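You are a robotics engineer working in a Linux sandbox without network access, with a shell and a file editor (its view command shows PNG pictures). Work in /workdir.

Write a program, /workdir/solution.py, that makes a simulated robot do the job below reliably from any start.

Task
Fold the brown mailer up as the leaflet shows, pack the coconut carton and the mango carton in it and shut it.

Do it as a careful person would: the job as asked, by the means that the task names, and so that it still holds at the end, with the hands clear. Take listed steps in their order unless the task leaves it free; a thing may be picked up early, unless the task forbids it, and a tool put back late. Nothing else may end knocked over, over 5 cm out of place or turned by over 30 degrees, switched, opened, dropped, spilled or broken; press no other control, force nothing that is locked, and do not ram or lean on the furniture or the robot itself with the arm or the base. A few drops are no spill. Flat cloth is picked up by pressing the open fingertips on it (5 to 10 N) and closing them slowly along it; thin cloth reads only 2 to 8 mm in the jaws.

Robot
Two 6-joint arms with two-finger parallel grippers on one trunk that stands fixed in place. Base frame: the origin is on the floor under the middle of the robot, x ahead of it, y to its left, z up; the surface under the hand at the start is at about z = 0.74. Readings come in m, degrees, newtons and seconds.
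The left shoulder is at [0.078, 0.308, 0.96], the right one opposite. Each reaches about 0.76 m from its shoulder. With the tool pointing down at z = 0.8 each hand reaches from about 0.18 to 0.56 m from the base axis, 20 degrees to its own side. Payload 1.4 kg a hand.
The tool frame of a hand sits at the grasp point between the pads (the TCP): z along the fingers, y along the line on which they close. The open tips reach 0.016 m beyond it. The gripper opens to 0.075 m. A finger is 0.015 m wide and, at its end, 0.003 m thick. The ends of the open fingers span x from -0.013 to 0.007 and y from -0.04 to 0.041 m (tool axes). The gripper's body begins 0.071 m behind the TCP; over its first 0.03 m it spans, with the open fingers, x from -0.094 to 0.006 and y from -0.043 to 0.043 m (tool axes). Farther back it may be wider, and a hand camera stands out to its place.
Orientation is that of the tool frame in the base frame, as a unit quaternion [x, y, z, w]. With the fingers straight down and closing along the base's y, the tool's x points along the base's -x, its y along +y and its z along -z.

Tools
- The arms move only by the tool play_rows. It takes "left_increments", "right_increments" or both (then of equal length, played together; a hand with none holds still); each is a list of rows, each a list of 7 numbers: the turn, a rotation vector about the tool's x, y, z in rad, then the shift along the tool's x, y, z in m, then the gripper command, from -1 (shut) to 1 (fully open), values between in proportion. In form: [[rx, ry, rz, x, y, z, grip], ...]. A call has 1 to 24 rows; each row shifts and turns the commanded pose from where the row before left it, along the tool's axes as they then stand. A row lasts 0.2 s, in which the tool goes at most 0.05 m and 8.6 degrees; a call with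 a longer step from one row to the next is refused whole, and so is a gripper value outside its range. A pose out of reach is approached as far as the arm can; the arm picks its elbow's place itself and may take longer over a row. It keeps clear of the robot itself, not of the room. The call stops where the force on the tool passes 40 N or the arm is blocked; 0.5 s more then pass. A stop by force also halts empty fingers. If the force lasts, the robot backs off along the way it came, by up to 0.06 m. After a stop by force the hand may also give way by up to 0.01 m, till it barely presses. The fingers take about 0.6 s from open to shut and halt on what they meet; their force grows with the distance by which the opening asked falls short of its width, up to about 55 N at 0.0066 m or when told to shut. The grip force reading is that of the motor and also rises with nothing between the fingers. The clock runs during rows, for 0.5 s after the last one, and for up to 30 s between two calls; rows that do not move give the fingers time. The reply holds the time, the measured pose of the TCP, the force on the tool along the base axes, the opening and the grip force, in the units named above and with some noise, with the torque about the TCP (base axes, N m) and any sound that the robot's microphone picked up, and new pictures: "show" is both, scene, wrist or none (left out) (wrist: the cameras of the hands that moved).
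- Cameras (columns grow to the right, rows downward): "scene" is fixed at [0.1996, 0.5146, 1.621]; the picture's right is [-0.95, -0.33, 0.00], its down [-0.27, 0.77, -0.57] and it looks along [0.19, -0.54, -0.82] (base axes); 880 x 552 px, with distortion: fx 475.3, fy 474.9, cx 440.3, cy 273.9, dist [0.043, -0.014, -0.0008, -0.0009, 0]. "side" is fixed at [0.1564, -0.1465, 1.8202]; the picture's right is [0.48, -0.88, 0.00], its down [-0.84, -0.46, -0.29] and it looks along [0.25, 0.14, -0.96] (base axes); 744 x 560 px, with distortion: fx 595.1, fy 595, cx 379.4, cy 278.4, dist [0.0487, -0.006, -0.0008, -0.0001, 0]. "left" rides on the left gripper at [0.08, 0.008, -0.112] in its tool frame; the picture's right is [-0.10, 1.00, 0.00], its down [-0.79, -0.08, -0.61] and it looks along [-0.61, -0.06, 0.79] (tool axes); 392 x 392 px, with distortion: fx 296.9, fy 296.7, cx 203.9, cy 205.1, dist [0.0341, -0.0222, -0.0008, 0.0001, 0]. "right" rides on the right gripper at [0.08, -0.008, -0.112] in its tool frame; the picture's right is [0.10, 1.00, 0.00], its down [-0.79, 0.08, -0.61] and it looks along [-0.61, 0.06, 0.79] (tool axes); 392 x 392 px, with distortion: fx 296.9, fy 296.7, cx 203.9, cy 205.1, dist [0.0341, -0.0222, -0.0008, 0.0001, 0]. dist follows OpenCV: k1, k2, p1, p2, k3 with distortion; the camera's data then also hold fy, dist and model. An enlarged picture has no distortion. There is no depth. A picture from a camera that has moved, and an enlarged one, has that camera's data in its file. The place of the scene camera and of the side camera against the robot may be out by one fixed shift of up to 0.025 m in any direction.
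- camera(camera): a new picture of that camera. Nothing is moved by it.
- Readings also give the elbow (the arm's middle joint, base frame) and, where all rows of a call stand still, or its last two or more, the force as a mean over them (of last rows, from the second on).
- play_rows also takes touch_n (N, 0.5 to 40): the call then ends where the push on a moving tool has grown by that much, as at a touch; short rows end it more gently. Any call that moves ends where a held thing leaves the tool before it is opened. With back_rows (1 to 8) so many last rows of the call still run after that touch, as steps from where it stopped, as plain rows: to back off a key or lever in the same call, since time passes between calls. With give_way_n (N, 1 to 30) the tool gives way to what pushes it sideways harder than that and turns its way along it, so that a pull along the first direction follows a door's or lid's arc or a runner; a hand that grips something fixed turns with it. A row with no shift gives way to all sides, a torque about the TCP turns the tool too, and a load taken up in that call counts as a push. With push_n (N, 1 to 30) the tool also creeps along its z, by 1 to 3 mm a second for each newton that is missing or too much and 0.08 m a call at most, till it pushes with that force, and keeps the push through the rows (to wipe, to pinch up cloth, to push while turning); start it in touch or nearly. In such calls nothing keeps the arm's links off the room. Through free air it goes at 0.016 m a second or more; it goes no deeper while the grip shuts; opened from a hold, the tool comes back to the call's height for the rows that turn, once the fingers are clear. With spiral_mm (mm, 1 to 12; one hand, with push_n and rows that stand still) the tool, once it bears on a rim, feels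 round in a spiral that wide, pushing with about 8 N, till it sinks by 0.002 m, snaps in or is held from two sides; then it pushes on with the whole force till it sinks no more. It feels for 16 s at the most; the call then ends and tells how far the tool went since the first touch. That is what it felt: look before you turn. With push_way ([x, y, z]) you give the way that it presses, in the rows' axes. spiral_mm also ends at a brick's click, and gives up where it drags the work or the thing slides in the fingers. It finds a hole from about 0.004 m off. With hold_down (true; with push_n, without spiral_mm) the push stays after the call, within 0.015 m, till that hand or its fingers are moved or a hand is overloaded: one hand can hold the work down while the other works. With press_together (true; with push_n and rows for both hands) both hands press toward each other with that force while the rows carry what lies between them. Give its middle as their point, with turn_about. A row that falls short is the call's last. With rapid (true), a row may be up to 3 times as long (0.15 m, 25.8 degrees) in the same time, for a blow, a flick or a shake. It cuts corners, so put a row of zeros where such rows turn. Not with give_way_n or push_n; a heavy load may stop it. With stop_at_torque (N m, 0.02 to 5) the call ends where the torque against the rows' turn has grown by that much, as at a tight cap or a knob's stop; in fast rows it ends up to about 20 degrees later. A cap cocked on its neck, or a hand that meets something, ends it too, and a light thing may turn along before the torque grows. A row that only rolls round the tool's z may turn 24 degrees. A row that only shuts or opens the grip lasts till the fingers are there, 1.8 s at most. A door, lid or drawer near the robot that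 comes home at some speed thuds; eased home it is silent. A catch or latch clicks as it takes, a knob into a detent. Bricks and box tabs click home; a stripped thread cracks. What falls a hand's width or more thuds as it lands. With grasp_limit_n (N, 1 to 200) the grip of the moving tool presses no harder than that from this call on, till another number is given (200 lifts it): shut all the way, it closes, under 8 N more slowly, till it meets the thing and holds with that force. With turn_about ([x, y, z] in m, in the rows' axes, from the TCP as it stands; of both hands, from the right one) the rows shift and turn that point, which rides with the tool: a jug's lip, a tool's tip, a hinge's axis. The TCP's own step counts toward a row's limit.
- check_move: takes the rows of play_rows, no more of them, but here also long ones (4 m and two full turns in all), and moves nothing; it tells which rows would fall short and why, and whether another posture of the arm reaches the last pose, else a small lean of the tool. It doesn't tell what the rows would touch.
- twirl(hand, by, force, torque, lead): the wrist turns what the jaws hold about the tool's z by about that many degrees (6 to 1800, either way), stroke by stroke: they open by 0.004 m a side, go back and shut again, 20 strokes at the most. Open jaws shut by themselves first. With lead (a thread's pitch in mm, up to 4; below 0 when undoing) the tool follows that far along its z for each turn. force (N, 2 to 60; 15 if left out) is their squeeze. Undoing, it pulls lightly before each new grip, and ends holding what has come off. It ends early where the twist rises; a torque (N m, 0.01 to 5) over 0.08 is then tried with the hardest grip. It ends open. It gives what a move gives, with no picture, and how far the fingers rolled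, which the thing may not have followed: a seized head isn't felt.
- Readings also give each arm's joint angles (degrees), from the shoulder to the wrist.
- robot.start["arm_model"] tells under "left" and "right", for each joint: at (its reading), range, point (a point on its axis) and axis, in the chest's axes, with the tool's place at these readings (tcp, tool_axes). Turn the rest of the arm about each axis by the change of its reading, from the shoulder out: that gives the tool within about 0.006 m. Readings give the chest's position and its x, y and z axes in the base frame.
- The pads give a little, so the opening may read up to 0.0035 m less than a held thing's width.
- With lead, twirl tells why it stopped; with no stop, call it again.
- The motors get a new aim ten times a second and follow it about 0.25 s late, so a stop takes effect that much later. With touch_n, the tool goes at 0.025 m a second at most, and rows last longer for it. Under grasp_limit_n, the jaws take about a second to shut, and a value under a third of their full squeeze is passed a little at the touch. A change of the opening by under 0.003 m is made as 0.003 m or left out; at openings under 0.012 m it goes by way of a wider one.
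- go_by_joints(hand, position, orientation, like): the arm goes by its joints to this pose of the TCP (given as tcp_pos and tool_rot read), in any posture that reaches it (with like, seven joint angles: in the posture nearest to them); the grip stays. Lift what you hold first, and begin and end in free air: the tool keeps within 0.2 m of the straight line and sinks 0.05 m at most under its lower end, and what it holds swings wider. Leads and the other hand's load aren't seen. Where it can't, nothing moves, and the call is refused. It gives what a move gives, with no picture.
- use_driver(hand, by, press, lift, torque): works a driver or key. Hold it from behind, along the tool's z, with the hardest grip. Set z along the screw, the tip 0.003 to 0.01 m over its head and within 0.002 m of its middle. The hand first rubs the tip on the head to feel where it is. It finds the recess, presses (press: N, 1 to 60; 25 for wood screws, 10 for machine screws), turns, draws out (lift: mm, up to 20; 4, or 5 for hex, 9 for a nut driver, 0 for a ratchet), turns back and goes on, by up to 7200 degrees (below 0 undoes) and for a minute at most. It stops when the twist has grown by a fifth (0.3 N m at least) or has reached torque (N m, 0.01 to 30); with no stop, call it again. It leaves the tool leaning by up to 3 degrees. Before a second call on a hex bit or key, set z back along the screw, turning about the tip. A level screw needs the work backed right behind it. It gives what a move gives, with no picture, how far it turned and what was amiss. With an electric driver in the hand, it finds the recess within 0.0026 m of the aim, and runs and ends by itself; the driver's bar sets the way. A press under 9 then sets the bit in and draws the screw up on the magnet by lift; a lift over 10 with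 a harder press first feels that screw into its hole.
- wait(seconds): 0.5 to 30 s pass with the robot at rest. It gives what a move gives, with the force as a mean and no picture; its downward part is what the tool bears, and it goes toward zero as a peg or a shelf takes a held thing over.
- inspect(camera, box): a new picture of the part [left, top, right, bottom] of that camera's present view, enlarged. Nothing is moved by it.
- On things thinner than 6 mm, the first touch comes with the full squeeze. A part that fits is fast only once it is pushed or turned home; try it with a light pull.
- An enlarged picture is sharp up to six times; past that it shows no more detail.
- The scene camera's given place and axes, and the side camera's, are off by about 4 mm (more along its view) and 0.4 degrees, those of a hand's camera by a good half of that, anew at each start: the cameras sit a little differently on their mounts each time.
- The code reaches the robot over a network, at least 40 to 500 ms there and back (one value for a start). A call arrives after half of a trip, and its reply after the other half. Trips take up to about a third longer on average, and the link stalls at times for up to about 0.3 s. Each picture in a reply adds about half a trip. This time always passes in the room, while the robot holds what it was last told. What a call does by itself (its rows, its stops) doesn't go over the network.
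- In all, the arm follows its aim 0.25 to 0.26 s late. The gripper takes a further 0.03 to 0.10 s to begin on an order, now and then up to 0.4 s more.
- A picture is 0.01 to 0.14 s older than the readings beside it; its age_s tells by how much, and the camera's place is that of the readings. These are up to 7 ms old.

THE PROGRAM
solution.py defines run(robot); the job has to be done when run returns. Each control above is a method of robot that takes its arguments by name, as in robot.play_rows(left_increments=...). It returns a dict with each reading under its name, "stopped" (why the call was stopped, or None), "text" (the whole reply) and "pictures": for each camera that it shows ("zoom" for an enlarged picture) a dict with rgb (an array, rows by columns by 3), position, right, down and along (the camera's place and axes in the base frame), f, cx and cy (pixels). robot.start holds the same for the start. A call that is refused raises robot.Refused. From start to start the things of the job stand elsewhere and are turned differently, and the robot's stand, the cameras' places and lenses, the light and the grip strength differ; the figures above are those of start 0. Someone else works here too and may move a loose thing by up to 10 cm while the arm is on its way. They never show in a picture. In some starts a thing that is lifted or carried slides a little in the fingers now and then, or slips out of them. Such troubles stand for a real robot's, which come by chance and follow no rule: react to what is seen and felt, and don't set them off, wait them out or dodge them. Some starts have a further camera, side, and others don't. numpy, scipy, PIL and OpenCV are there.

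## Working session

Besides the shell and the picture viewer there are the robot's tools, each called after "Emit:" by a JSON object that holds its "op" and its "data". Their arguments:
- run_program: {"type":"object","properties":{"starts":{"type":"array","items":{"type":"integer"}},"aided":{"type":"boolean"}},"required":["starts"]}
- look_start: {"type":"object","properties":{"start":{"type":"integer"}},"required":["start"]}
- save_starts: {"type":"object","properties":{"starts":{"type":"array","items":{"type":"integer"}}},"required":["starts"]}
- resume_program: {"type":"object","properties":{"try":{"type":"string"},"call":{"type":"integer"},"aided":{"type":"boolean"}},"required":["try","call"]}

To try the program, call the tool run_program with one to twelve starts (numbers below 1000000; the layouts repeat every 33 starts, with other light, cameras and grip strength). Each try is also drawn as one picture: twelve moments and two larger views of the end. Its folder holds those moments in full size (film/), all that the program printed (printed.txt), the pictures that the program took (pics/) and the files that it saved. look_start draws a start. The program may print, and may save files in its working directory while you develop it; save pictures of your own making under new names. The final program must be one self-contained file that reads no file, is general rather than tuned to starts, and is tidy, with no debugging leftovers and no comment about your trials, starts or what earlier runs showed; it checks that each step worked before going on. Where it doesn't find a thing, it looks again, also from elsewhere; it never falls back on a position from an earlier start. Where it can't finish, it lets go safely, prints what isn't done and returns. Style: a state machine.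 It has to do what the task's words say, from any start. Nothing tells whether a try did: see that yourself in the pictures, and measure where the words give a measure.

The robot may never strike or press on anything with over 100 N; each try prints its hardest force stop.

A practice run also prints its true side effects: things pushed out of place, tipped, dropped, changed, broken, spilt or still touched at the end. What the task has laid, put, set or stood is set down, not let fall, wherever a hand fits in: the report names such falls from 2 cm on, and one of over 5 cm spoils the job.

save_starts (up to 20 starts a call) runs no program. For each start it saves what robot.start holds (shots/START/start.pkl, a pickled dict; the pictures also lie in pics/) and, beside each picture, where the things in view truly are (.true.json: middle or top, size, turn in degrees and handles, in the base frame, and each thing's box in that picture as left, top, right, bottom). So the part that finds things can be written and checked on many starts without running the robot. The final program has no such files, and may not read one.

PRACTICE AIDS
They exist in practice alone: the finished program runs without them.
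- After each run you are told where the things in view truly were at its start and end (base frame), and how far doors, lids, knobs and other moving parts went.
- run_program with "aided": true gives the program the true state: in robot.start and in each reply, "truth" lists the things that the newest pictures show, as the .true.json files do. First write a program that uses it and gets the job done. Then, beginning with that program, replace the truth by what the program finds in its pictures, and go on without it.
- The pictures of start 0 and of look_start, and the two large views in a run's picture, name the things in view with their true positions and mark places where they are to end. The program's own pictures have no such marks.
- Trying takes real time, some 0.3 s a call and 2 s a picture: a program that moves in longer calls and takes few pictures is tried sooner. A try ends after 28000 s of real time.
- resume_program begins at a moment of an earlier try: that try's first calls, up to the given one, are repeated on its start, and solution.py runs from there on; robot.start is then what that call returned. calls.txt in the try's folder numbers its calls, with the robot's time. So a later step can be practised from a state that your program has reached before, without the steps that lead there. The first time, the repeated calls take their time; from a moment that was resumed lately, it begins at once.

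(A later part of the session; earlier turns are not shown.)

```bash
cd /workdir; cat src/b_see.py dev/harness.py dev/build.py; cat /tmp/e.py
```

```text
# ---------------------------------------------------------------- pictures

CARD = 2.6              # thickness of the board
# Edges of the right half of the flat blank against the table, counter-clockwise; then its slots.
BLANK_EDGES = (
    [(11, -120.3), (90.5, -120.3), (90.5, -118.5), (118, -116.5), (142.5, -102), (142.5, -64), (139, -60.4)],
    [(143, -58.4), (157.3, -58.4), (157.3, -54.5), (224.8, -51.2), (224.8, -41)],
    [(224.8, -19), (224.8, 19)],
    [(224.8, 41), (224.8, 51.2), (157.3, 54.5), (157.3, 58.4), (143, 58.4)],
    [(139, 60.4), (142.5, 64), (142.5, 102), (118, 116.5), (100, 117.8)],
    [(100, 128.5), (110, 136), (120, 146), (128, 157), (136, 170), (136, 205), (82, 224.5), (82, 230.5)],
    [(77, 232), (77, 266), (75, 275), (70, 282), (62, 286), (55, 287), (0, 287)],
    [(84.4, 18), (84.4, 42), (88.9, 42), (88.9, 18), (84.4, 18)],
    [(84.4, -42), (84.4, -18), (88.9, -18), (88.9, -42), (84.4, -42)],
)
# A finger's section: distance from its tip, reach of its slanted side, thickness.
FINGER_SHAPE = ((0, -5, 3), (8, -13, 4), (30, -36, 8), (42, -50, 14), (60, -76, 22), (68, -94, 25), (78, -94, 25))


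def edge_samples(lines, step):
    """Points along the lines and their mirror images, with outward normals."""
    points, normals = [], []
    for line in lines:
        for a, b in zip(np.array(line, float), np.array(line[1:], float)):
            count = int(np.linalg.norm(b - a) / step)
            du, dv = unit(b - a)
            for share in (np.arange(count) + 0.5) / max(count, 1):
                u, v = a + share * (b - a)
                points += [(u, v, CARD), (-u, v, CARD)]
                normals += [(dv, -du, 0), (-dv, -du, 0)]
    return np.array(points), np.array(normals)


BLANK_POINTS, BLANK_NORMALS = edge_samples(BLANK_EDGES, 4.0)


def hand_shape(gap):
    """Convex pieces of a gripper, from its fingertips in tool axes."""
    pieces = [[(x, sign * (gap / 2 + y), -back) for back, slant, thick in pair
               for x in (slant, 6.5) for y in (0, thick)]
              for sign in (1, -1) for pair in zip(FINGER_SHAPE, FINGER_SHAPE[1:])]
    pieces.append([(x, y, z) for x in (-94, 6) for y in (-46, 46) for z in (-117, -78)])
    return np.array(pieces, float)


class Camera:
    """A pinhole camera with distortion; the rows of axes are right, down and along."""

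    def __init__(self, origin, axes, lens):
        self.origin, self.axes, self.lens = origin, axes, lens

    @classmethod
    def of(cls, picture):
        lens = (picture["f"], picture.get("fy", picture["f"]), picture["cx"], picture["cy"],
                *picture.get("dist", (0, 0, 0, 0, 0)))
        return cls(np.array(picture["position"]) * 1000 - TABLE,
                   np.array([picture["right"], picture["down"], picture["along"]]), lens)

    def moved(self, change, pivot):
        turn = rotation(change[:3])
        return Camera(pivot + turn @ (self.origin - pivot) + change[3:], self.axes @ turn.T, self.lens)

    def depth(self, points):
        return (points - self.origin) @ self.axes[2]

    def project(self, points):
        fx, fy, cx, cy, k1, k2, p1, p2, k3 = self.lens
        seen = (points - self.origin) @ self.axes.T
        depth = np.maximum(seen[..., 2], 5.0)
        x, y = seen[..., 0] / depth, seen[..., 1] / depth
        r2 = np.minimum(x * x + y * y, 1.5)
        scale = 1 + r2 * (k1 + r2 * (k2 + r2 * k3))
        return np.stack([fx * (x * scale + 3 * p2 * x * x + 2 * p1 * x * y + p2 * y * y) + cx,
                         fy * (y * scale + 3 * p1 * y * y + 2 * p2 * x * y + p1 * x * x) + cy], axis=-1)


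class View:
    """A picture, its camera, and where the robot hides the scene in it."""

    def __init__(self, picture):
        self.rgb = np.asarray(picture["rgb"])
        self.camera = Camera.of(picture)
        self.log = np.log(cv2.GaussianBlur(self.rgb.astype(np.float32), (0, 0), 1.0) + 4)
        red, green, blue = np.moveaxis(self.log, 2, 0)
        self.cardness = 3 * green - red - blue
        self.hidden = np.zeros(self.rgb.shape[:2], np.uint8)

    def hide(self, pieces, margin):
        mask = np.zeros_like(self.hidden)
        for piece in pieces:
            outline = np.clip(self.camera.project(piece), -5000, 5000).astype(np.int32)
            cv2.fillConvexPoly(mask, cv2.convexHull(outline), 1)
        self.hidden |= cv2.dilate(mask, np.ones((2 * margin + 1,) * 2, np.uint8))

    def sample(self, image, pixels):
        return map_coordinates(image, [pixels[..., 1], pixels[..., 0]], order=1, mode="nearest")

    def clear(self, pixels):
        return map_coordinates(self.hidden, [pixels[..., 1], pixels[..., 0]], order=0, cval=1) == 0


def across_edges(camera, points, normals):
    """Pixels of edge points on the table, and the outward directions across the edges there."""
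    pixels = camera.project(points)
    along = camera.project(points + np.cross(UP, normals)) - pixels
    across = along[:, ::-1] * [1, -1] / np.linalg.norm(along, axis=1, keepdims=True)
    outward = np.sign(((camera.project(points + normals) - pixels) * across).sum(axis=1))
    return pixels, across * outward[:, None]


def peak(profiles):
    """Place (in samples, between them too) and height of each row's maximum."""
    index = profiles[:, 1:-1].argmax(axis=1) + 1
    before, top, after = (profiles[np.arange(len(index)), index + k] for k in (-1, 0, 1))
    return index + np.clip((after - before) / np.maximum(4 * top - 2 * before - 2 * after, 1e-6), -1, 1), top


def fit_outline(view, frame, pivot, start, spread, windows):
    """The change of the camera's pose that lays the flat blank's outline on its picture.

    Returns the change, its information matrix, and how many of how many edge points agree."""
    points, normals = frame.world(BLANK_POINTS), BLANK_NORMALS @ frame.axes.T
    change = np.array(start, float)
    for window in windows:
        camera = view.camera.moved(change, pivot)
        pixels, across = across_edges(camera, points, normals)
        seen = view.clear(pixels) & (camera.depth(points) > 50)
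        if seen.sum() < 20:
            return change, np.zeros((6, 6)), 0, 1
        pixels, across = pixels[seen], across[seen]
        offsets = np.arange(-window - 2, window + 2.1, 0.5)
        grid = pixels[:, None] + offsets[:, None] * across[:, None]
        values, clear = view.sample(view.cardness, grid), view.clear(grid)
        place, height = peak((values[:, :-4] - values[:, 4:]) * (clear[:, :-4] & clear[:, 4:]))
        found = height > 0.08
        edges = (pixels + (offsets[2] + place[:, None] / 2) * across)[found]
        used, across = points[seen][found], across[found]

        def misfit(x):
            off = ((view.camera.moved(x, pivot).project(used) - edges) * across).sum(axis=1)
            return np.r_[off, (x - start) / spread * window / 4]

        fit = least_squares(misfit, change, loss="cauchy", f_scale=window / 6, x_scale=spread)
        change = fit.x
    return change, fit.jac.T @ fit.jac * 2, int((np.abs(fit.fun[:-6]) < 1.2).sum()), int(seen.sum())


def coarse_turn(view, frame, change, pivot, reach):
    """Adds to a camera's change the pan and tilt, of up to reach pixels, that best match the outline."""
    camera = view.camera.moved(change, pivot)
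    points = frame.world(BLANK_POINTS)
    pixels, across = across_edges(camera, points, BLANK_NORMALS @ frame.axes.T)
    ahead = camera.depth(points) > 50
    steps = np.arange(-reach, reach + 1, 3)
    slides = np.stack(np.meshgrid(steps, steps), axis=-1).reshape(-1, 1, 2)
    inner, outer = pixels[ahead] - 5 * across[ahead] + slides, pixels[ahead] + 5 * across[ahead] + slides
    contrast = np.clip(view.sample(view.cardness, inner) - view.sample(view.cardness, outer), -0.3, 0.3)
    right, down = slides[(contrast * view.clear(inner) * view.clear(outer)).sum(axis=1).argmax(), 0]
    turn = (camera.axes[0] * down - camera.axes[1] * right) / camera.lens[0]
    return change + np.r_[turn, np.cross(turn, pivot - camera.origin)]


class Calibration:
    """Both arms' error models and the flat blank's place, from hand-camera pictures of the blank."""

    def __init__(self, arms, frame, doubt):
        self.arms, self.first, self.frame = arms, frame, frame
        self.size = len(ARM_SPREAD)
        self.normal = np.diag(1 / np.r_[ARM_SPREAD, ARM_SPREAD, doubt / 250, doubt, doubt] ** 2)
        self.pull = np.zeros(2 * self.size + 3)
        self.values = self.pull.copy()

    def add(self, arm, view):
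        """Takes in one picture; tells whether the blank was recognised in it."""
        tip, axes = arm.reading()
        terms = np.zeros((6, len(self.values)))
        first = self.size * self.arms.index(arm)
        terms[:, first:first + self.size] = error_terms(arm.side, tip, axes)
        terms[:, -3] = -np.r_[UP, np.cross(UP, tip - self.first.origin)]
        terms[3:5, -2:] = -np.eye(2)
        expected = terms @ self.values
        spread = np.array([0.06] * 3 + [10.0] * 3)
        for start in (expected, coarse_turn(view, self.first, expected, tip, 48)):
            change, information, agree, seen = fit_outline(view, self.first, tip, start, spread,
                                                           (24, 18, 13, 9, 6, 4, 3, 3))
            if agree > max(50, 0.75 * seen):
                break
        else:
            return False
        weight = np.linalg.inv(np.linalg.inv(information) + np.diag([0.0035 ** 2] * 3 + [0.6 ** 2] * 3))
        self.normal += terms.T @ weight @ terms
        self.pull += terms.T @ weight @ change
        self.values = np.linalg.solve(self.normal, self.pull)
        for k, each in enumerate(self.arms):
            each.model = self.values[k * self.size:(k + 1) * self.size]
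        yaw, x, y = self.values[-3:]
        self.frame = Frame(self.first.x + x, self.first.y + y, self.first.yaw + np.degrees(yaw))
        return True


# ======== DEV HARNESS ========
import pickle, base64, zlib, time as _time
np.set_printoptions(precision=1, suppress=True, linewidth=170)
OUT = {}; DATA = []
def say(*a):
    with open('log.txt', 'a') as f: print(*a, file=f)
def truth(r): return {t['name'].replace('brown mailer', 'm'): t for t in r.get('truth') or []}
SHORT = {'m front wall': 'front', 'm back wall': 'back', 'm lid': 'lid', 'm tuck flap': 'tuck'}
for _n, _s in (('left', 'L'), ('right', 'R')):
    SHORT.update({f'm {_n} outer wall': 'out' + _s, f'm {_n} wall top': 'top' + _s, f'm {_n} inner wall': 'in' + _s,
                  f'm {_n} front ear': 'fe' + _s, f'm {_n} back ear': 'be' + _s, f'm {_n} lid wing': 'w' + _s})
def true_angles(r): return {SHORT.get(k, k): v['now'] for k, v in truth(r).items() if 'now' in v}
def true_frame(r):
    t = truth(r); m = t.get('m')
    if not m: return None
    yaw = m['yaw']
    for a, b in (('right inner wall', 'left inner wall'), ('right outer wall', 'left outer wall')):
        if 'm ' + a in t and 'm ' + b in t and (a[6] == 'o' or max(abs(v['now']) for k, v in t.items() if 'now' in v) < 1):
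            key = 'pivot' if a[6] == 'o' else 'centre'
            d = np.array(t['m ' + a][key]) - t['m ' + b][key]; yaw = np.degrees(np.arctan2(d[1], d[0])); break
    return Frame(m['centre'][0] * 1000, m['centre'][1] * 1000, yaw)
def state_text(r):
    m = truth(r).get('m')
    return ('[%d %d %d %.0f/%d] ' % (*np.round(np.array(m['centre']) * 1000 - TABLE), m['yaw'], m['tilt']) if m else '') + \
        ' '.join(f'{k}={v:.0f}' for k, v in sorted(true_angles(r).items()) if abs(v) > 1.5)
class Dev:
    all = False; job = None; quiet = False; count = 0; last = ''
def other(arm):
    o = [a for a in Dev.job.arms if a is not arm][0]; F = o.force() @ (Dev.job.box or Frame(0, 0, 0)).axes
    return ' |O %.0f %.0f %.0f' % tuple(F) if np.linalg.norm(F) > 6 else ''
_call = Link.call
def call(self, name, **kw):
    r = _call(self, name, **kw); Dev.count += 1; job = Dev.job
    if name == 'play_rows' and job is not None:
        for arm in job.arms:
            if arm.name + '_increments' in kw:
                DATA.append((arm.side, arm.sent, arm.reading(), arm.force(), np.array(r[arm.name + '_torque']), bool(r['stopped']), Dev.count))
                tip, axes = arm.pose(); B = job.box or Frame(0, 0, 0)
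                f = lambda v, n=0: ' '.join(f'{x:.{n}f}' for x in v)
                st = state_text(r); snd = [l[:150] for l in r['text'].split('\n') if 'sound' in l.lower() or arm.name + ' hand out of reach' in l]
                line = f"#{Dev.count} {r['time_s']:.0f}s {arm.name[0]} tip {f(B.local(tip))} |e {f((tip - arm.target()[0]) @ B.axes)} |F {f(arm.force() @ B.axes)} |g {arm.gap():.0f}" + other(arm) + \
                    (' STOP' if r['stopped'] else '') + (' ' + str(r['stopped'])[:70] if r['stopped'] and 'touch_n' not in kw else '') + ' ' + ' '.join(snd)
                if Dev.quiet and not (r['stopped'] and 'touch_n' not in kw) and not snd:
                    with open('full.txt', 'a') as g: print(line, st, file=g)
                    continue
                with open('full.txt', 'a') as g: print(line, st, file=g)
                if len(kw[arm.name + '_increments']) > 2 or st != Dev.last or r['stopped'] or Dev.all: say(line, st if st != Dev.last else '')
                Dev.last = st
    return r
Link.call = call
def snap(name, cam='side', at=(0, 20, 40), half=200):
    job = Dev.job
    if DRY: return
    c, size = job.dev_cams[cam]; P = job.box.world(at)
    px = c.project(P); w = half * c.lens[0] / c.depth(P); H, W = size
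    box = [max(0, px[0] - w), max(0, px[1] - w * H / W), min(W, px[0] + w), min(H, px[1] + w * H / W)]
    r = job.link.call('inspect', camera=cam, box=[int(b) for b in box])
    keep(name, r['pictures']['zoom']); say('snap', name, state_text(r)); Dev.last = state_text(r)
def keep(name, picture):
    job = Dev.job
    OUT[name] = dict(picture, truth=job.link.readings.get('truth'), box=job.box and (job.box.x, job.box.y, job.box.yaw),
                     arms=[(a.reading(), a.gap(), a.model.copy()) for a in job.arms])
def pack_state(job):
    robot = job.link.robot; job.link.robot = None; job.link.readings.pop('pictures', None)
    import io
    class P(pickle.Pickler):
        def reducer_override(self, o):
            if isinstance(o, type) and o.__module__ == Job.__module__: return (eval, (o.__name__, 'G'))
            return NotImplemented
    def enc(o, memo={}):
        if isinstance(o, (list, tuple)): return type(o)(enc(x, memo) for x in o)
        if isinstance(o, dict): return {k: enc(v, memo) for k, v in o.items()}
        if type(o).__module__ == Job.__module__:
            if id(o) not in memo:
                memo[id(o)] = d = {'__cls__': type(o).__name__}; d.update(enc(o.__dict__, memo))
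            return memo[id(o)]
        return o
    blob = pickle.dumps((enc(job, {}), Dev.count)); job.link.robot = robot
    return blob
def unpack_state(blob, robot):
    memo = {}
    def dec(o):
        if isinstance(o, (list, tuple)): return type(o)(dec(x) for x in o)
        if isinstance(o, dict):
            if '__cls__' not in o: return {k: dec(v) for k, v in o.items()}
            if id(o) not in memo:
                memo[id(o)] = x = object.__new__(globals()[o['__cls__']])
                x.__dict__.update({k: dec(v) for k, v in o.items() if k != '__cls__'})
            return memo[id(o)]
        return o
    data, Dev.count = pickle.loads(blob); job = dec(data); job.link.robot = robot
    return job
def mark(name):
    if DRY: return
    open(f'ck_{name}.pkl', 'wb').write(pack_state(Dev.job)); say(f'== ck {name} call {Dev.count}')
DRY = False
def dev_job(robot):
    if RESUME: job = unpack_state(zlib.decompress(base64.b64decode(RESUME)), robot)
    else:
        job = Job(robot)
        job.dev_cams = {k: (Camera.of(p), p['rgb'].shape[:2]) for k, p in robot.start.get('pictures', {}).items() if k in ('side', 'scene')}
    Dev.job = job
    return job
def run(robot):
    job = dev_job(robot)
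    try: experiment(job)
    except Failed as e: say('FAILED', e)
    finally: pickle.dump(OUT, open('out.pkl', 'wb')); pickle.dump(DATA, open('data.pkl', 'wb'))
def tipsnap(name, arm, half=36):
    if DRY: return
    r = Dev.job.link.call('inspect', camera=arm.name, box=[int(np.clip(v, 0, 392)) for v in (204 - half, 181 - half * 0.75, 204 + half, 181 + half * 0.75)])
    keep(name, r['pictures']['zoom'])
def relocate(job):
    if DRY: return
    job.box = true_frame(job.link.call('wait', seconds=0.5)) or job.box
def angle(job, name, default):
    return default if DRY else true_angles(job.link.readings).get(name, default)
def note(job, label=''):
    if not DRY: say(label, state_text(job.link.call('wait', seconds=0.5)))
"""build.py exp.py [run ckname]"""
import sys,glob,base64,zlib,pickle
src=''.join(open(f).read() for f in sorted(glob.glob('/workdir/src/*.py')))
res='None'
if len(sys.argv)>2:
    d=sorted(glob.glob('/workdir/runs/%s*'%sys.argv[2]))[0]; b=open(f'{d}/ck_{sys.argv[3]}.pkl','rb').read()
    res=repr(base64.b64encode(zlib.compress(b)).decode()); print('resume try',d.split('/')[-1],'call',pickle.loads(b)[1])
open('/workdir/solution.py','w').write(src+open('/workdir/dev/harness.py').read()+'RESUME = '+res+'\n'+open(sys.argv[1]).read())
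def experiment(job):
    Dev.quiet = True
    hand, holder = job.hands(1)
    job.start_front_wall(); note(job, 'lever')
    job.flatten_front_ear(15); relocate(job); note(job, 'flat'); mark('flat')
    Dev.quiet = False
    job.bend_front_wall(angle(job, 'front', 10), 147, 8)
    Dev.quiet = True
    relocate(job); note(job, 'wall'); mark('wall')
    hand, holder = job.hands(1)
    hand.go([150, -80, 120], attitude(230, 15, 0))
    holder.rise(40)
    holder.press(55, 28, attitude(270, 10, 0))
    job.turn_front_ear(1, 87); relocate(job); note(job, 'fe')
    job.turn_back_ear(1); relocate(job); note(job, 'be'); mark('be')
    Dev.quiet = False
    job.bend_side(1)
    relocate(job); mark('strip')
    hand, holder = job.hands(1)
    Dev.quiet = True
    holder.rise(100); holder.go([150, -20, 130], attitude(270))
    hand.go([50, -28, 150], attitude(270, 16, 270))
    hand.press(50, -28, attitude(270, 16, 270)); relocate(job)
    job.turn_front_ear(-1, 85); note(job, 'fe')
    job.turn_back_ear(-1); relocate(job); note(job, 'be'); mark('ears')
    hand, holder = job.hands(1)
    holder.go([130, 80, 100], attitude(270))
    Dev.quiet = False
    job.raise_back_wall(); relocate(job); note(job, 'back'); mark('back')
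    job.roll_side(1); mark('rolled')
    hand, holder = job.hands(1)
    tipsnap('r', hand.arm, 190)
    for gap in (10, 13, 18, 30):
        hand.go([SIDE_U - RIM / 2, -14, 20], attitude(270, 28, 270), gap, rest=3)
    hand.go([SIDE_U - RIM / 2, -50, 110], attitude(270, 28, 270), 30)
    snap('free'); tipsnap('r2', hand.arm, 190)
```

```bash
cd /workdir; cat dev/dry.py dev/geo.py dev/model.py dev/sheet.py dev/last.sh; ls runs | tail -8; cat runs/044*/log.txt | cut -c1-230
```

```text
"""ideal robot: runs solution.py's experiment, reports hand-hand, table, slab clearance and joint room"""
import sys,os,numpy as np,pickle
sys.path.insert(0,'/workdir/dev'); import model as M
from scipy.spatial.transform import Rotation as Rot
os.makedirs('/tmp/dry',exist_ok=True); os.chdir('/tmp/dry'); open('log.txt','w')
G={'__name__':'sol'}; exec(open('/workdir/solution.py').read(),G); G['DRY']=True
SLAB={'slab':M.box((-0.1,0.165),(-0.44,0.44),(0.81,0.872)),'pole':M.cyl((0,0,0.86),(0,0,1.6),0.04)}
TRACE=[]; LABEL=['']
G['mark']=lambda n:(LABEL.__setitem__(0,n),print('--',n))
class Fake:
    class Refused(Exception): pass
    def __init__(s):
        s.start=pickle.load(open('/workdir/shots/32/start.pkl','rb')); s.start.pop('pictures'); s.n=0; s.t=0; s.load(s.start); s.frames=[]
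    def load(s,r):
        s.P={h:[np.array(r[h+'_tcp_pos']),Rot.from_quat(r[h+'_tool_rot']).as_matrix(),r[h+'_finger_gap']*1000] for h in('left','right')}
    def reply(s,stop=None):
        r=dict(stopped=stop,text='',time_s=s.t,pictures={})
        for h,(p,R,g) in s.P.items(): r.update({h+'_tcp_pos':p,h+'_tool_rot':Rot.from_matrix(R).as_quat(),h+'_finger_gap':g/1000,h+'_contact_force':np.zeros(3),h+'_grasp_force':0,h+'_torque':np.zeros(3)})
        return r
    def wait(s,seconds): s.t+=seconds; return s.reply()
    def play_rows(s,left_increments=None,right_increments=None,**kw):
        s.n+=1; worst={}; stop=None
        inc={h:v for h,v in(('left',left_increments),('right',right_increments)) if v}
        N=len(list(inc.values())[0]); s.t+=0.2*N+0.7
        for i in range(N):
            for h,v in inc.items():
                p,R,g=s.P[h]; r=v[i]; assert np.linalg.norm(r[:3])<0.15 and np.linalg.norm(r[3:6])<0.05,r
                s.P[h]=[p+R@r[3:6],R@Rot.from_rotvec(r[:3]).as_matrix(),(r[6]+1)*37.5]
            if 'touch_n' in kw and any(min(v[:,2].min() for v in M.arm_parts(h,*s.P[h]).values())<0.7415 for h in inc): stop='touch'; break
            if i%2 and i<N-1: continue
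            A={h:M.arm_parts(h,*s.P[h]) for h in s.P}
            for h in inc: TRACE.append((LABEL[0],h,*s.P[h]))
            def note(k,val,w=''):
                if k not in worst or val<worst[k][0]: worst[k]=(round(val),w)
            for c in M.clearance(A['left'],A['right'],0.012)[:1]: note('HANDS',c[0],c[1:])
            for h in inc:
                for c in M.clearance({k:v for k,v in A[h].items() if k!='upper'},SLAB,0.012)[:1]: note('SLAB',c[0],c[1:])
                q,room=M.ik(h,*s.P[h][:2])
                if room<4: note('ROOM',room,q.round())
                for k,v in A[h].items():
                    if k[-2:]!='_0' and v[:,2].min()<0.745: note('TABLE',(v[:,2].min()-0.74)*1000,k)
        s.frames.append({h:list(v) for h,v in s.P.items()})
        if worst: print('call',s.n,[h[0] for h in inc],worst)
        return s.reply(stop)
G['Hand'].peel=lambda s,c,l,a,p,h,o=32.,**k: s.arm.follow([s.pose(c.at(r,an,b),a,o,c.out) for r,an,b in((l+5,0,-45),(l+5,0,0),(l,0,0),(l,13,0))])
G['Arm'].exerting=lambda s,t,a,f:(t,a); G['Hand'].feel=lambda s,p,a,o=0.,f=None:(s.go(p,a,o,f),p[2])[1]
G['Arm'].hold_down=lambda s,f:None
rb=Fake(); G['RESUME']=None; G['JOINT_FRICTION']=np.zeros(6); job=G['dev_job'](rb)
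x=float(sys.argv[1]) if len(sys.argv)>1 else 378
job.box=G['Frame'](x,float(sys.argv[2]) if len(sys.argv)>2 else 0,-90)
G['experiment'](job); print('calls',rb.n,'time',round(rb.t)); pickle.dump(rb.frames,open('frames.pkl','wb'))
pickle.dump(TRACE,open('trace.pkl','wb'))
"""fast offline clearance in the mailer's frame (mm), right-hand convention"""
import sys; sys.path.insert(0,'/workdir/dev')
import numpy as np, cv2, functools
import model as M
from scipy.spatial import ConvexHull
exec(open('/workdir/src/a_base.py').read())
np.set_printoptions(precision=1,suppress=True,linewidth=170)
def _pts(o,step=5):
    o=np.array(o,float); P=[a+(b-a)*t for a,b in zip(o,np.roll(o,-1,0)) for t in np.arange(0,1,3/np.linalg.norm(b-a))]
    g=np.mgrid[o[:,0].min():o[:,0].max():step+2,o[:,1].min():o[:,1].max():step+2].reshape(2,-1).T
    P+=[p for p in g if cv2.pointPolygonTest(o.astype(np.float32),tuple(p),False)>0]
    return np.c_[np.array(P),np.full(len(P),1.3)]
PP={n:_pts(v[3]) for n,v in M.PAN.items()}
def cloud(ang,names):
    F=M.card_frames(ang); return np.vstack([PP[n]@F[n][0].T+F[n][1] for n in names])
@functools.lru_cache(None)
def hand(gap):
    P={k:v*1000-[0,0,16] for k,v in M.hand_parts(gap,'right').items()}
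    P['j5']=M.cyl((-44,0,-182),(-44,0,-225),34)
    E=[np.unique(ConvexHull(v).equations.round(4),axis=0) for v in P.values()]; n=max(map(len,E))
    return list(P),np.array([np.vstack([e]+[e[:1]]*(n-len(e))) for e in E]),list(P.values())
def clear(tip,axes,gap,C,skip=0,who=False):
    names,E,_=hand(gap); Q=(C-tip)@axes
    if skip: Q=Q[Q[:,2]<-skip]
    Q=Q[(Q[:,2]<30)&(np.abs(Q[:,1])<80+gap/2)&(np.abs(Q[:,0])<135)]
    if not len(Q): return (30,'') if who else 30
    d=(E[...,:3]@Q.T+E[...,3:]).max(1).min(1)-1.3
    return (min(d.min(),30),names[d.argmin()]) if who else min(d.min(),30)
def low(tip,axes,gap):
    n,_,V=hand(gap); return min((v@axes[2]).min() for k,v in zip(n,V) if k[-2:]!='_0')+tip[2]
def hcloud(tip,axes,gap):
    return _hc(gap)@axes.T+tip
@functools.lru_cache(None)
def _hc(gap):
    P=[]
    for v in hand(gap)[2]:
        for s in ConvexHull(v).simplices:
            a,b,c=v[s]; n=int(max(np.linalg.norm(a-b),np.linalg.norm(a-c),np.linalg.norm(b-c))/9)+1
            P+=[a+(b-a)*i/n+(c-a)*j/n for i in range(n+1) for j in range(n+1-i)]
    P=np.array(P); return P[np.unique((P/5).round(),axis=0,return_index=True)[1]]
def room(tip,axes,x,side=1,y=0,yaw=-90):
    B=Frame(x,y,yaw); return posture(side,B.world(tip),B.axes@axes)[1]
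def show(ang,hands,x=400,views=((200,30),(180,0),(90,0)),fn='/tmp/a.png',half=.2,yaw=-90):
    B=Frame(x,0,yaw); H={}
    for h,(tip,axes,gap) in hands.items():
        R=B.axes@axes; H[h]=((B.world(tip)+TABLE-16*R[:,2])/1000,R,gap)
    im=M.view(M.Frame([x/1000,0],yaw),ang,H,views,half=half)
    if fn: cv2.imwrite(fn,im)
    return im
def mirror(u,v,z,cam,lean=0,to=0): return np.array([-u,v,z],float),attitude(180-cam,lean,180-to)
from scipy.spatial import cKDTree
def _tube(p,q,r):
    d=unit(q-p); a=unit(np.cross(d,[.3,.5,.81])); b=np.cross(d,a); t=np.arange(16)*np.pi/8
    ring=r*(np.outer(np.cos(t),a)+np.outer(np.sin(t),b)); s=np.linspace(0,1,int(np.linalg.norm(q-p)/14)+2)
    return np.vstack([((p+s[:,None]*(q-p))[:,None]+ring).reshape(-1,3),p+ring*.5,q+ring*.5])
def acloud(side,tip,axes,gap,x=365,y=0):
    """whole arm as points in the mailer's frame (unmirrored), and joint room"""
    B=Frame(x,y,-90); J,rm=posture(side,B.world(tip),B.axes@axes)
    E,K,W=J[2][0],J[3][0],J[4][0]; l=J[3][1]; a5=J[4][1]
    P=np.vstack([_tube(E,K,36),_tube(K-36*l,K+36*l,36),_tube(W+30*a5,W+100*a5,32),_tube(K,W+60*a5,30)])
    return np.vstack([B.local(P),hcloud(tip,axes,round(gap))]),rm
def find_holder(work,cards,us,vs,cams,leans=((0,0),),gap=0,x=365,top=8,z=2.6):
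    """work: right-hand poses (tip,axes,gap); cards: point clouds. Holder is the left hand (own-side u)."""
    T=cKDTree(np.vstack([acloud(1,*w,x)[0] for w in work])); C=np.vstack(cards); res=[]
    for u in us:
      for v in vs:
        for cam in cams:
          for lean,to in leans:
            tip,A=mirror(u,v,z,cam,lean,to); P,rm=acloud(-1,tip,A,gap,x)
            if rm<0: continue
            c=clear(tip,A,gap,C[C[:,2]>6]); 
            if c<0: continue
            d=T.query(P,distance_upper_bound=40)[0].min()
            res.append((round(min(d,40)),round(c),round(rm),u,v,cam,lean,to))
    res.sort(key=lambda r:-min(r[0]-6,r[1],r[2]*1.5,14)+0.03*r[6]+0.02*r[3])
    for r in res[:top]: print('hands %d card %d room %d | u %d v %d cam %d lean %d to %d'%r)
exec(open('/workdir/src/c_fold.py').read().replace('CARD / 2','1.3'))
def fpose(point,axes,gap,finger):
    y=axes[:,1]; return np.array(point)-y*np.sign(y@finger)*gap/2,axes,gap

def traced(labels,hand='right',x=378,zmax=75):
    import pickle
    B=Frame(x,0,-90); out=[]
    for l,h,p,R,g in pickle.load(open('/tmp/dry/trace.pkl','rb')):
        if l in labels and h==hand:
            t=B.local(p*1000-TABLE+16*R[:,2]); A=B.axes.T@R
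            if h=='left': t=t*[-1,1,1]; A=np.diag([-1,1,1])@A@np.diag([1,-1,1])
            if t[2]<zmax: out.append((t,A,g))
    return out
"""offline geometry: hand, arm, card; viewer"""
import numpy as np, cv2
from scipy.spatial import ConvexHull, cKDTree
from scipy.spatial.transform import Rotation as Rot
exec(open('/workdir/dev/lib0.py').read())
def box(x,y,z): return np.array([[a,b,c] for a in x for b in y for c in z],float)
def cyl(p,q,r,n=10):
    p,q=np.array(p,float),np.array(q,float); d=unit(q-p); a=unit(np.cross(d,[.3,.5,.81])); b=np.cross(d,a)
    ring=[r*(a*np.cos(t)+b*np.sin(t)) for t in np.arange(n)*2*np.pi/n]
    return np.array([c+k for c in(p,q) for k in ring])
FING=[(0,-5,3),(8,-13,4),(30,-36,8),(42,-50,14),(60,-76,22),(68,-94,25),(78,-94,25)]
def hand_parts(gap,h='left'):
    P={}
    for sg in(1,-1):
        for i,(a,b) in enumerate(zip(FING,FING[1:])):
            P['f%+d_%d'%(sg,i)]=np.array([[x,sg*(gap/2+y),16-s] for s,lo,th in(a,b) for x in(lo,6.5) for y in(0,th)],float)
    P['body']=box((-94,6),(-46,46),(-101,-62))
    P['motor']=cyl((-44,0,-101),(-44,0,-200),31)
    P['plug']=box((-98,-70),(-15,15),(-135,-105))
    P['cam']=box((76,104),np.array((-14,14))+8*SIDE[h],(-138,-108))
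    P['stalk']=cyl((-15,0,-135),(85,8*SIDE[h],-125),6,6)
    return {k:v/1000 for k,v in P.items()}
def arm_parts(h,p,R,gap):
    P={k:p+v@R.T for k,v in hand_parts(gap,h).items()}
    q,room=ik(h,p,R); sg=SIDE[h]
    a=np.radians(-sg*q[0]); e=np.array([np.cos(a),np.sin(a),0]); l=np.array([-e[1],e[0],0]); Z=np.array([0,0,1.])
    d=lambda ang: e*np.sin(np.radians(ang))+Z*np.cos(np.radians(ang))
    S=np.array([0.06,0.3*sg,0.96])+0.02*e; E=S+0.264*d(q[1]); J=E+0.2522*d(q[1]+q[2]-13.77)
    n=d(q[1]+q[2]+q[3]); W=J+0.074*n; a5=d(q[1]+q[2]+q[3]-90)
    P['upper']=cyl(S,E,0.038); P['fore']=cyl(E,J,0.036); P['j4']=cyl(J-l*0.036,J+l*0.036,0.036)
    P['j5']=cyl(W+a5*0.03,W+a5*0.10,0.032); P['j45']=cyl(J,W+a5*0.06,0.03)
    return P
T=2.6
def mir(pts): return [(-x,y) for x,y in pts]
# name: parent, hinge point, axis, outline (flat, mm)
def panels():
    D={'base':(None,None,None,[(-93,-56.5),(93,-56.5),(93,56.5),(-93,56.5)]),
    'front':('base',(0,-56.5),(-1,0),[(-91,-56.5),(-91,-120),(91,-120),(91,-56.5)]),
    'back':('base',(0,56.5),(1,0),[(-91,56.5),(91,56.5),(91,119.5),(-91,119.5)]),
    'lid':('back',(0,119.5),(1,0),[(-83,119.5),(83,119.5),(83,229),(-83,229)]),
    'tuck':('lid',(0,229),(1,0),[(-78,229),(78,229),(78,266),(72,280),(58,286),(-58,286),(-72,280),(-78,266)])}
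    for n,sg in(('R',1),('L',-1)):
        f=(lambda p:p) if sg>0 else mir
        D['out'+n]=('base',(93*sg,0),(0,-sg),f([(93,-58),(156.5,-58),(156.5,58),(93,58)]))
        D['top'+n]=('out'+n,(156.5*sg,0),(0,-sg),f([(156.5,-54),(163,-54),(163,54),(156.5,54)]))
        D['in'+n]=('top'+n,(163*sg,0),(0,-sg),f([(163,-54),(224.5,-51),(224.5,51),(163,54)]))
        D['fe'+n]=('front',(89.5*sg,0),(0,-sg),f([(89.5,-60),(89.5,-118),(118,-116),(142.5,-101),(142.5,-64),(139,-60)]))
        D['be'+n]=('back',(89.5*sg,0),(0,-sg),f([(89.5,60),(139,60),(142.5,64),(142.5,101),(118,116),(89.5,118)]))
        D['w'+n]=('lid',(82*sg,0),(0,-sg),f([(82,122),(96,125),(110,134),(124,149),(136.5,169),(136.5,204),(82,223)]))
    return D
PAN=panels()
def card_frames(ang):
    F={}
    for n,(par,hp,ax,_) in PAN.items():
        if par is None: F[n]=(np.eye(3),np.zeros(3)); continue
        Rp,tp=F[par]; c=np.array([*hp,T/2]); Q=Rot.from_rotvec(np.radians(ang.get(n,0))*np.array([*ax,0.])).as_matrix()
        F[n]=(Rp@Q,tp+Rp@(c-Q@c))
    return F
def card_parts(B,ang):
    F=card_frames(ang); out={}
    for n,(_,_,_,o) in PAN.items():
        R,t=F[n]; P=np.array([[x,y,z] for x,y in o for z in(0,T)])@R.T+t
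        out[n]=B.c+P@B.R.T/1000
    return out
def sep(A,B,it=60):
    """distance between two convex point sets (0 if they overlap)"""
    w=A.mean(0)-B.mean(0); S=[]
    for _ in range(it):
        s=A[np.argmin(A@w)]-B[np.argmax(B@w)]
        nw=np.linalg.norm(w)
        if S and nw*nw-w@s<1e-5*nw: return nw
        S.append(s); M=np.array(S)
        from scipy.optimize import nnls
        x,_=nnls(np.vstack([M.T,np.ones(len(M))]),np.array([0,0,0,1.])); x/=x.sum(); w=x@M
        S=[p for p,k in zip(S,x) if k>1e-9]
        if np.linalg.norm(w)<1e-5: return 0.
    return np.linalg.norm(w)
def clearance(P,Q,lim=0.03):
    res=[]
    cb=lambda A:(A.min(0),A.max(0))
    PB={k:cb(v) for k,v in P.items()};QB={k:cb(v) for k,v in Q.items()}
    for a,A in P.items():
        for b,Bq in Q.items():
            if np.linalg.norm(np.maximum(0,np.maximum(PB[a][0]-QB[b][1],QB[b][0]-PB[a][1])))>lim: continue
            d=sep(A,Bq)
            if d<lim: res.append((round(d*1000),a,b))
    return sorted(res)
def render(groups,centre,az,el,size=420,half=0.22):
    az,el=np.radians([az,el]); f=-np.array([np.cos(az)*np.cos(el),np.sin(az)*np.cos(el),np.sin(el)])
    r=unit(np.cross(f,[0,0,1])); d=np.cross(f,r); M=np.stack([r,d,f])
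    im=np.full((size,size,3),235,np.uint8); zb=np.full((size,size),1e9); idb=np.full((size,size),-1); k=0
    for parts,col in groups:
        for name,P in parts.items():
            k+=1; Q=(P-centre)@M.T; Q[:,:2]=Q[:,:2]/half*size/2+size/2
            H=ConvexHull(P,qhull_options='QJ')
            for tri,eq in zip(H.simplices,H.equations):
                nn=M@eq[:3]
                if nn[2]>-1e-3: continue
                t=Q[tri]; x0,y0=np.maximum(t[:,:2].min(0).astype(int),0); x1,y1=np.minimum(t[:,:2].max(0).astype(int)+2,size)
                if x1<=x0 or y1<=y0: continue
                m=np.zeros((y1-y0,x1-x0),np.uint8); cv2.fillConvexPoly(m,np.round((t[:,:2]-[x0,y0])*8).astype(np.int32),1,shift=3)
                yy,xx=np.mgrid[y0:y1,x0:x1]; sc=half*2/size
                z=np.clip(t[0,2]-((xx-t[0,0])*nn[0]+(yy-t[0,1])*nn[1])*sc/nn[2],t[:,2].min(),t[:,2].max())
                w=(m>0)&(z<zb[y0:y1,x0:x1]); zb[y0:y1,x0:x1][w]=z[w]; idb[y0:y1,x0:x1][w]=k if name[0]!='f' or name[1] not in '+-' else 1000+ord(name[1])
                im[y0:y1,x0:x1][w]=np.array(col)*(0.45+0.55*abs(nn@unit([.3,.6,.75])))
    e=(idb!=np.roll(idb,1,0))|(idb!=np.roll(idb,1,1)); im[e]=0
    return im
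def view(B,ang,hands,views=((200,35),(180,0),(90,0)),size=380,half=0.2,cz=60):
    g=[(card_parts(B,ang),(90,170,230))]+[(arm_parts(h,*v),(230,150,120) if h=='left' else (130,220,130)) for h,v in hands.items()]
    return np.hstack([render(g,B(0,0,cz),a,e,size,half) for a,e in views])
import sys,pickle,cv2,numpy as np,glob
run=sorted(glob.glob('/workdir/runs/*'))[-1] if sys.argv[1]=='-' else glob.glob('/workdir/runs/%s*'%sys.argv[1])[0]
o=pickle.load(open(run+'/out.pkl','rb'))
cols=int(sys.argv[2]); W=int(sys.argv[3]); keys=sys.argv[4:] or list(o)
H=int(W*0.72); ims=[]
for k in keys:
    im=o[k]['rgb']; sc=min(W/im.shape[1],H/im.shape[0]); im=cv2.resize(im,None,fx=sc,fy=sc,interpolation=cv2.INTER_AREA)
    im=(255*(im/255.)**0.75).astype(np.uint8)
    c=np.zeros((H,W,3),np.uint8); c[:im.shape[0],:im.shape[1]]=im[:H,:W]
    cv2.putText(c,k,(4,16),0,0.55,(255,255,0),2); ims.append(c)
while len(ims)%cols: ims.append(np.zeros((H,W,3),np.uint8))
cv2.imwrite('/tmp/a.png',np.vstack([np.hstack(ims[i:i+cols]) for i in range(0,len(ims),cols)])[:,:,::-1])
#!/bin/bash
d=$(ls -d /workdir/runs/* | tail -1); echo $d; cat $d/log.txt | tail -${1:-60} | cut -c1-200
043_start0
043_start20
043_start26
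043_start27
043_start32
043_start4
044_start32
045_start32
lever [378 -2 1 -93/0] feR=28 front=16
flat [378 -2 1 -93/0] feR=9 front=11
== ck flat call 145
#146 279s r tip 30 -95 89 |e 6 7 -1 |F -1 0 -1 |g 50 |O -2 -0 24  [378 -2 1 -93/0] feR=9 front=11
#147 280s r tip 23 -100 23 |e -1 3 3 |F -0 -0 1 |g 50 |O -2 0 24  
#150 286s r tip 20 -80 32 |e 0 -15 -8 |F -1 -5 -3 |g 50 |O -1 0 24  [378 -2 1 -93/0] feR=9 front=30
#151 288s r tip 20 -62 53 |e -1 -16 -7 |F -1 -6 -1 |g 40 |O -2 -1 24  [379 -3 1 -93/0] feR=9 front=60
#152 290s r tip 21 -35 59 |e -4 -14 -5 |F 2 -5 3 |g 31 |O -3 0 24  [379 -3 1 -93/0] feR=9 front=94
#153 293s r tip 21 -15 50 |e -7 -14 -1 |F -0 -5 4 |g 31 |O -1 1 24  [379 -3 1 -92/0] feR=2 front=119
#154 295s r tip 20 -2 36 |e -10 -9 3 |F 4 -6 12 |g 31 |O -1 -2 24  [379 -3 1 -92/0] feL=-12 feR=-12 front=142
#156 308s r tip 23 -57 54 |e -1 -2 -3 |F -1 2 -1 |g 34 |O -2 -0 24  [379 -3 1 -92/0] feL=-8 feR=-3 front=85
wall [379 -3 1 -92/0] feL=-8 feR=-3 front=85
== ck wall call 159
fe [380 -1 1 -92/0] feL=-8 feR=89 front=80
be [380 -1 1 -92/0] beR=86 feL=-8 feR=89 front=80
== ck be call 203
#204 407s r tip 212 -13 98 |e -1 -8 -4 |F 0 2 -0 |g 32 |O -1 -1 26  [380 -1 1 -92/0] feL=-8 feR=89 front=80
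#205 408s r tip 214 -9 40 |e -1 -4 -4 |F -0 -1 2 |g 32 |O 0 1 23  
#206 410s r tip 214 -5 16 |e -1 -0 1 |F 0 -0 1 |g 32 |O -1 0 23  [380 -1 1 -92/0] beR=86 feL=-8 feR=89 front=80
#208 412s r tip 216 -10 14 |e 1 -5 -1 |F 1 -2 0 |g 32 |O 0 0 23  [380 -1 1 -92/0] feL=-8 feR=89 front=80
#209 413s r tip 215 -5 16 |e -0 0 0 |F -0 -1 0 |g 32 |O -0 -1 23  [380 -1 1 -92/0] beR=86 feL=-8 feR=89 front=80
#210 416s r tip 214 -5 4 |e -1 -0 5 |F 1 1 9 |g 32 |O -0 -0 21  
#211 421s r tip 193 -3 44 |e 28 2 -6 |F 7 0 1 |g 32 |O 1 -0 24  [380 -1 1 -92/0] beR=86 feL=-8 feR=89 front=80 inR=23 topR=16
#212 424s r tip 186 -3 52 |e 21 2 2 |F 4 2 2 |g 32 |O -1 0 24  [380 -1 1 -92/0] beR=86 feL=-8 feR=89 front=80 inR=34 topR=16
#213 426s r tip 225 -4 25 |e 1 1 1 |F -1 -0 1 |g 32 |O -2 0 24  [380 -1 1 -92/0] feL=-8 feR=89 front=80 inR=13 topR=3
#214 429s r tip 222 -3 26 |e -4 2 -0 |F -1 -1 1 |g 32 |O -0 1 23  
#218 434s r tip 226 -4 16 |e -0 1 6 |F -0 -1 5 |g 32 |O -1 0 24  
#219 438s r tip 199 -4 30 |e 5 1 -1 |F 2 1 -1 |g 32 |O -1 -0 24  [380 -1 1 -92/0] beR=86 feL=-8 feR=89 front=80 inR=16 outR=4 topR=6
#220 440s r tip 169 -7 73 |e 7 2 -4 |F 0 2 -1 |g 32 |O 0 -0 24  [380 -1 1 -92/0] beR=86 feL=-8 feR=89 front=80 inR=26 outR=21 topR=13
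#221 443s r tip 134 -11 97 |e 17 4 -2 |F -0 2 -0 |g 32 |O -1 -0 24  [380 -1 1 -92/0] beR=86 feL=-8 feR=89 front=80 inR=25 outR=46 topR=12
#222 444s r tip 95 -8 108 |e 15 9 -1 |F 3 -2 1 |g 32 |O -1 0 24  [380 -1 1 -92/0] beR=86 feL=-8 feR=89 front=80 inR=24 outR=68 topR=12
#223 446s r tip 69 -5 105 |e 17 12 -1 |F 4 -3 0 |g 32 |O 0 -1 23  [380 -1 1 -92/0] beR=86 feL=-8 feR=89 front=80 inR=22 outR=86 topR=10
#224 448s r tip 48 -4 93 |e 6 15 9 |F 4 -9 24 |g 34 |O -0 -2 23  [380 -1 1 -92/0] beR=86 feL=-8 feR=155 front=69 inR=2 outR=107 topR=12
#226 456s r tip 82 -5 98 |e -60 8 4 |F -1 2 -1 |g 32 |O -1 -1 24 STOP stopped in row 4 (right hand): the held thing left the tool; the comma  [380 -1 1 -92/0] beR=86 feL=-7 feR=92 front=68 inR=9 outR=87 topR=3
#227 457s r tip 80 -0 141 |e -2 5 1 |F -0 1 -2 |g 32 |O -1 -1 24  [380 -1 1 -92/0] feL=-7 feR=92 front=68 inR=9 outR=69 topR=4
== ck strip call 228
fe [380 0 1 -92/0] beR=86 feL=84 feR=92 front=75 inR=9 outR=65 topR=4
be [382 -3 1 -94/0] beL=94 beR=86 feL=84 feR=92 front=75 inR=9 outR=65 topR=4
== ck ears call 271
#273 551s l tip -86 94 82 |e 7 -3 -5 |F -1 -3 0 |g 46 |O 1 -0 23  [382 -3 1 -94/0] beL=94 beR=86 feL=84 feR=92 front=75 inR=9 outR=65 topR=4
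#274 553s l tip -88 99 34 |e 3 2 1 |F 1 -1 1 |g 46 |O 0 -1 24  [382 -3 1 -94/0] beL=94 beR=86 feR=92 front=75 inR=9 outR=65 topR=4
#276 557s l tip -97 98 30 |e -0 1 -1 |F 1 1 -0 |g 2 |O 1 0 23  [382 -3 2 -94/0] beL=76 beR=86 feR=92 front=75 inR=9 outR=65 topR=4
#277 559s l tip -97 86 39 |e -0 -1 -2 |F 1 4 -3 |g 2 |O 2 -0 22  [381 -2 2 -93/0] back=14 beL=76 beR=86 feL=84 feR=92 front=75 inR=9 outR=65 topR=4
#278 561s l tip -99 71 47 |e -2 -2 -1 |F 1 4 -2 |g 2 |O 1 0 22  [379 -1 2 -92/1] back=32 beL=75 beR=86 feL=84 feR=92 front=75 inR=9 outR=65 topR=4
#279 563s l tip -101 53 47 |e -4 -4 -4 |F -1 1 -1 |g 2 |O 0 0 23  [379 0 2 -92/0] back=50 beL=74 beR=86 feL=84 feR=92 front=75 inR=9 outR=65 topR=4
#281 572s l tip -97 82 47 |e 0 3 1 |F 0 -2 -4 |g 2 |O -0 -1 23  [383 -3 3 -95/1] back=25 beL=76 beR=86 feL=84 feR=92 front=75 inR=9 outR=65 topR=4
#282 573s l tip -84 82 48 |e 7 3 2 |F -1 -2 1 |g 46 |O 2 -0 24  [382 -3 1 -94/0] back=22 beL=77 beR=86 feL=84 feR=92 front=75 inR=9 outR=64 topR=4
#283 575s l tip -92 65 97 |e 1 5 1 |F -1 -3 0 |g 46 |O 1 0 24  
#284 577s l tip -92 81 43 |e -1 -0 -2 |F -1 -3 1 |g 46 |O 1 -0 24  
#288 583s l tip -98 80 48 |e -1 -2 3 |F 1 3 0 |g 2 |O 1 -0 25  [382 -3 1 -94/0] back=22 beL=76 beR=86 feL=84 feR=92 front=75 inR=9 outR=64 topR=4
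#289 585s l tip -97 67 51 |e -0 -3 2 |F -0 2 -1 |g 2 |O 2 -0 24  [382 -3 1 -94/0] back=37 beL=76 beR=86 feL=84 feR=92 front=75 inR=9 outR=64 topR=4
#290 587s l tip -100 47 52 |e -3 -7 0 |F -1 3 -3 |g 2 |O 0 -1 23  [380 -1 2 -93/0] back=54 beL=75 beR=86 feL=84 feR=92 front=75 inR=9 outR=64 topR=4
#291 589s l tip -101 30 45 |e -4 -8 -3 |F -2 2 0 |g 2 |O 1 -1 24  [379 -1 2 -92/0] back=73 beL=74 beR=86 feL=84 feR=92 front=75 outR=64 topR=4
#293 599s l tip -98 66 52 |e -1 -2 2 |F -1 -2 -3 |g 2 |O 1 -1 23  [383 -3 2 -95/0] back=40 beL=76 beR=86 feL=83 feR=92 front=75 inR=9 outR=64 topR=4
#294 601s l tip -87 66 54 |e 4 -2 4 |F -1 0 1 |g 46 |O -0 0 23  [383 -3 1 -95/0] back=36 beL=76 beR=86 feL=83 feR=92 front=75 inR=9 outR=64 topR=4
#295 602s l tip -91 38 97 |e 2 1 3 |F -2 -4 0 |g 46 |O 1 -1 22  
#296 604s l tip -92 70 51 |e -1 0 1 |F -1 -4 1 |g 46 |O -0 0 23  
#297 607s l tip -99 68 49 |e -2 -2 -1 |F -1 -5 0 |g 2 |O 0 0 23  [383 -3 2 -95/0] back=35 beL=76 beR=86 feL=83 feR=92 front=75 inR=9 outR=64 topR=4
#298 609s l tip -99 52 49 |e -2 -6 -2 |F 2 3 -0 |g 2 |O 1 0 23  [381 -1 2 -93/0] back=49 beL=76 beR=86 feL=83 feR=92 front=75 inR=9 outR=64 topR=4
#299 611s l tip -102 33 45 |e -5 -9 -4 |F -0 4 0 |g 2 |O 1 -1 22  [378 0 2 -92/0] back=67 beL=75 beR=86 feL=83 feR=92 front=75 outR=64 topR=4
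#300 612s l tip -103 17 37 |e -6 -10 -5 |F -2 1 0 |g 2 |O 0 -1 25  [377 1 2 -91/0] back=85 beL=74 beR=86 feL=83 feR=92 front=75 outR=64 topR=4
#301 615s l tip -104 16 35 |e -1 1 6 |F -2 -4 8 |g 2 |O 1 -1 23  [377 1 1 -91/0] back=86 beL=73 beR=86 feL=83 feR=92 front=75 outR=64 topR=4
#302 616s r tip 55 -36 140 |e -1 2 5 |F 0 0 -1 |g 0  [377 0 1 -91/0] back=86 beL=73 feL=83 feR=92 inR=9 topR=4
back [377 0 1 -91/0] back=86 beL=73 feL=83 feR=92 inR=9 topR=4
== ck back call 304
#305 621s r tip 210 -16 135 |e -0 -2 5 |F -1 1 0 |g 75  [377 0 1 -91/0] back=86 beL=73 feL=83 front=75 inR=9 topR=4
#306 623s r tip 203 -14 92 |e 2 -0 0 |F 0 -1 2 |g 75  [377 0 1 -91/0] back=86 beL=73 feL=83 front=75 inR=9 outR=64 topR=4
#307 625s r tip 137 -13 106 |e -0 1 -1 |F 2 -1 0 |g 75  [377 0 1 -91/0] beL=73 beR=89 feL=83 feR=92 inR=11 outR=85 topR=4
#308 627s r tip 101 -13 90 |e 8 1 -2 |F 4 -1 1 |g 75  [377 0 1 -91/0] beL=73 beR=96 feL=83 feR=93 inR=29 outR=91 topR=32
#309 629s r tip 92 -14 75 |e 5 2 -1 |F 3 -1 3 |g 75  [377 0 1 -91/0] beL=73 beR=96 feL=83 feR=97 inR=29 outR=91 topR=56
#310 631s r tip 86 -14 63 |e 1 3 1 |F 3 -1 4 |g 70  [377 0 1 -91/0] beL=73 beR=92 feL=83 feR=99 inR=39 outR=90 topR=64
#311 632s r tip 76 -12 49 |e -1 3 1 |F 2 -2 3 |g 54  [377 -1 1 -91/0] beL=72 beR=90 feL=83 feR=96 front=75 inR=63 outR=90 topR=57
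#312 634s r tip 76 -10 37 |e 2 4 0 |F 5 -1 6 |g 40  [377 -1 1 -91/0] beL=72 beR=91 feL=83 feR=94 front=76 inR=86 outR=90 topR=52
#313 635s r tip 80 -9 31 |e 2 5 3 |F 1 -2 11 |g 34  [377 -1 1 -91/0] beL=72 beR=90 feL=83 feR=93 front=76 inR=100 outR=90 topR=46
#314 637s r tip 86 -7 29 |e 2 7 8 |F 2 -2 6 |g 24 STOP stopped in row 2 (right hand): the held thing left the tool; the comma  [377 0 1 -91/0] beL=73 beR=90 feL=83 feR=89 front=76 inR=113 outR=90 topR=46
#315 639s r tip 92 -9 23 |e 2 5 6 |F 4 -8 28 |g 8  [377 0 2 -91/0] beL=73 beR=90 feL=83 feR=90 front=77 inR=124 outR=90 topR=56
== ck rolled call 315
#317 641s r tip 89 -8 23 |e -1 6 3 |F 1 0 1 |g 12  [378 0 1 -91/0] beL=73 beR=90 feL=83 feR=90 front=78 inR=124 outR=90 topR=51
#318 643s r tip 89 -8 23 |e -1 6 3 |F 1 0 2 |g 12  [378 0 1 -91/0] beL=73 beR=90 feL=83 feR=90 front=79 inR=123 outR=90 topR=52
#319 645s r tip 87 -8 22 |e -3 6 2 |F 1 1 1 |g 18  [377 -1 1 -91/0] beL=72 beR=90 feL=83 feR=90 front=80 inR=121 outR=90 topR=46
#320 647s r tip 87 -11 21 |e -3 3 1 |F -2 1 0 |g 30  [377 -2 2 -91/0] beL=72 beR=90 feL=83 feR=90 front=80 inR=116 outR=90 topR=45
#321 649s r tip 85 -47 110 |e -5 3 -0 |F -0 -1 0 |g 30  [373 0 3 -94/1] back=86 beL=75 feL=83 feR=89 inR=72 outR=66 topR=31
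snap free [373 0 3 -94/1] back=86 beL=75 feL=83 feR=89 inR=72 outR=66 topR=31
```

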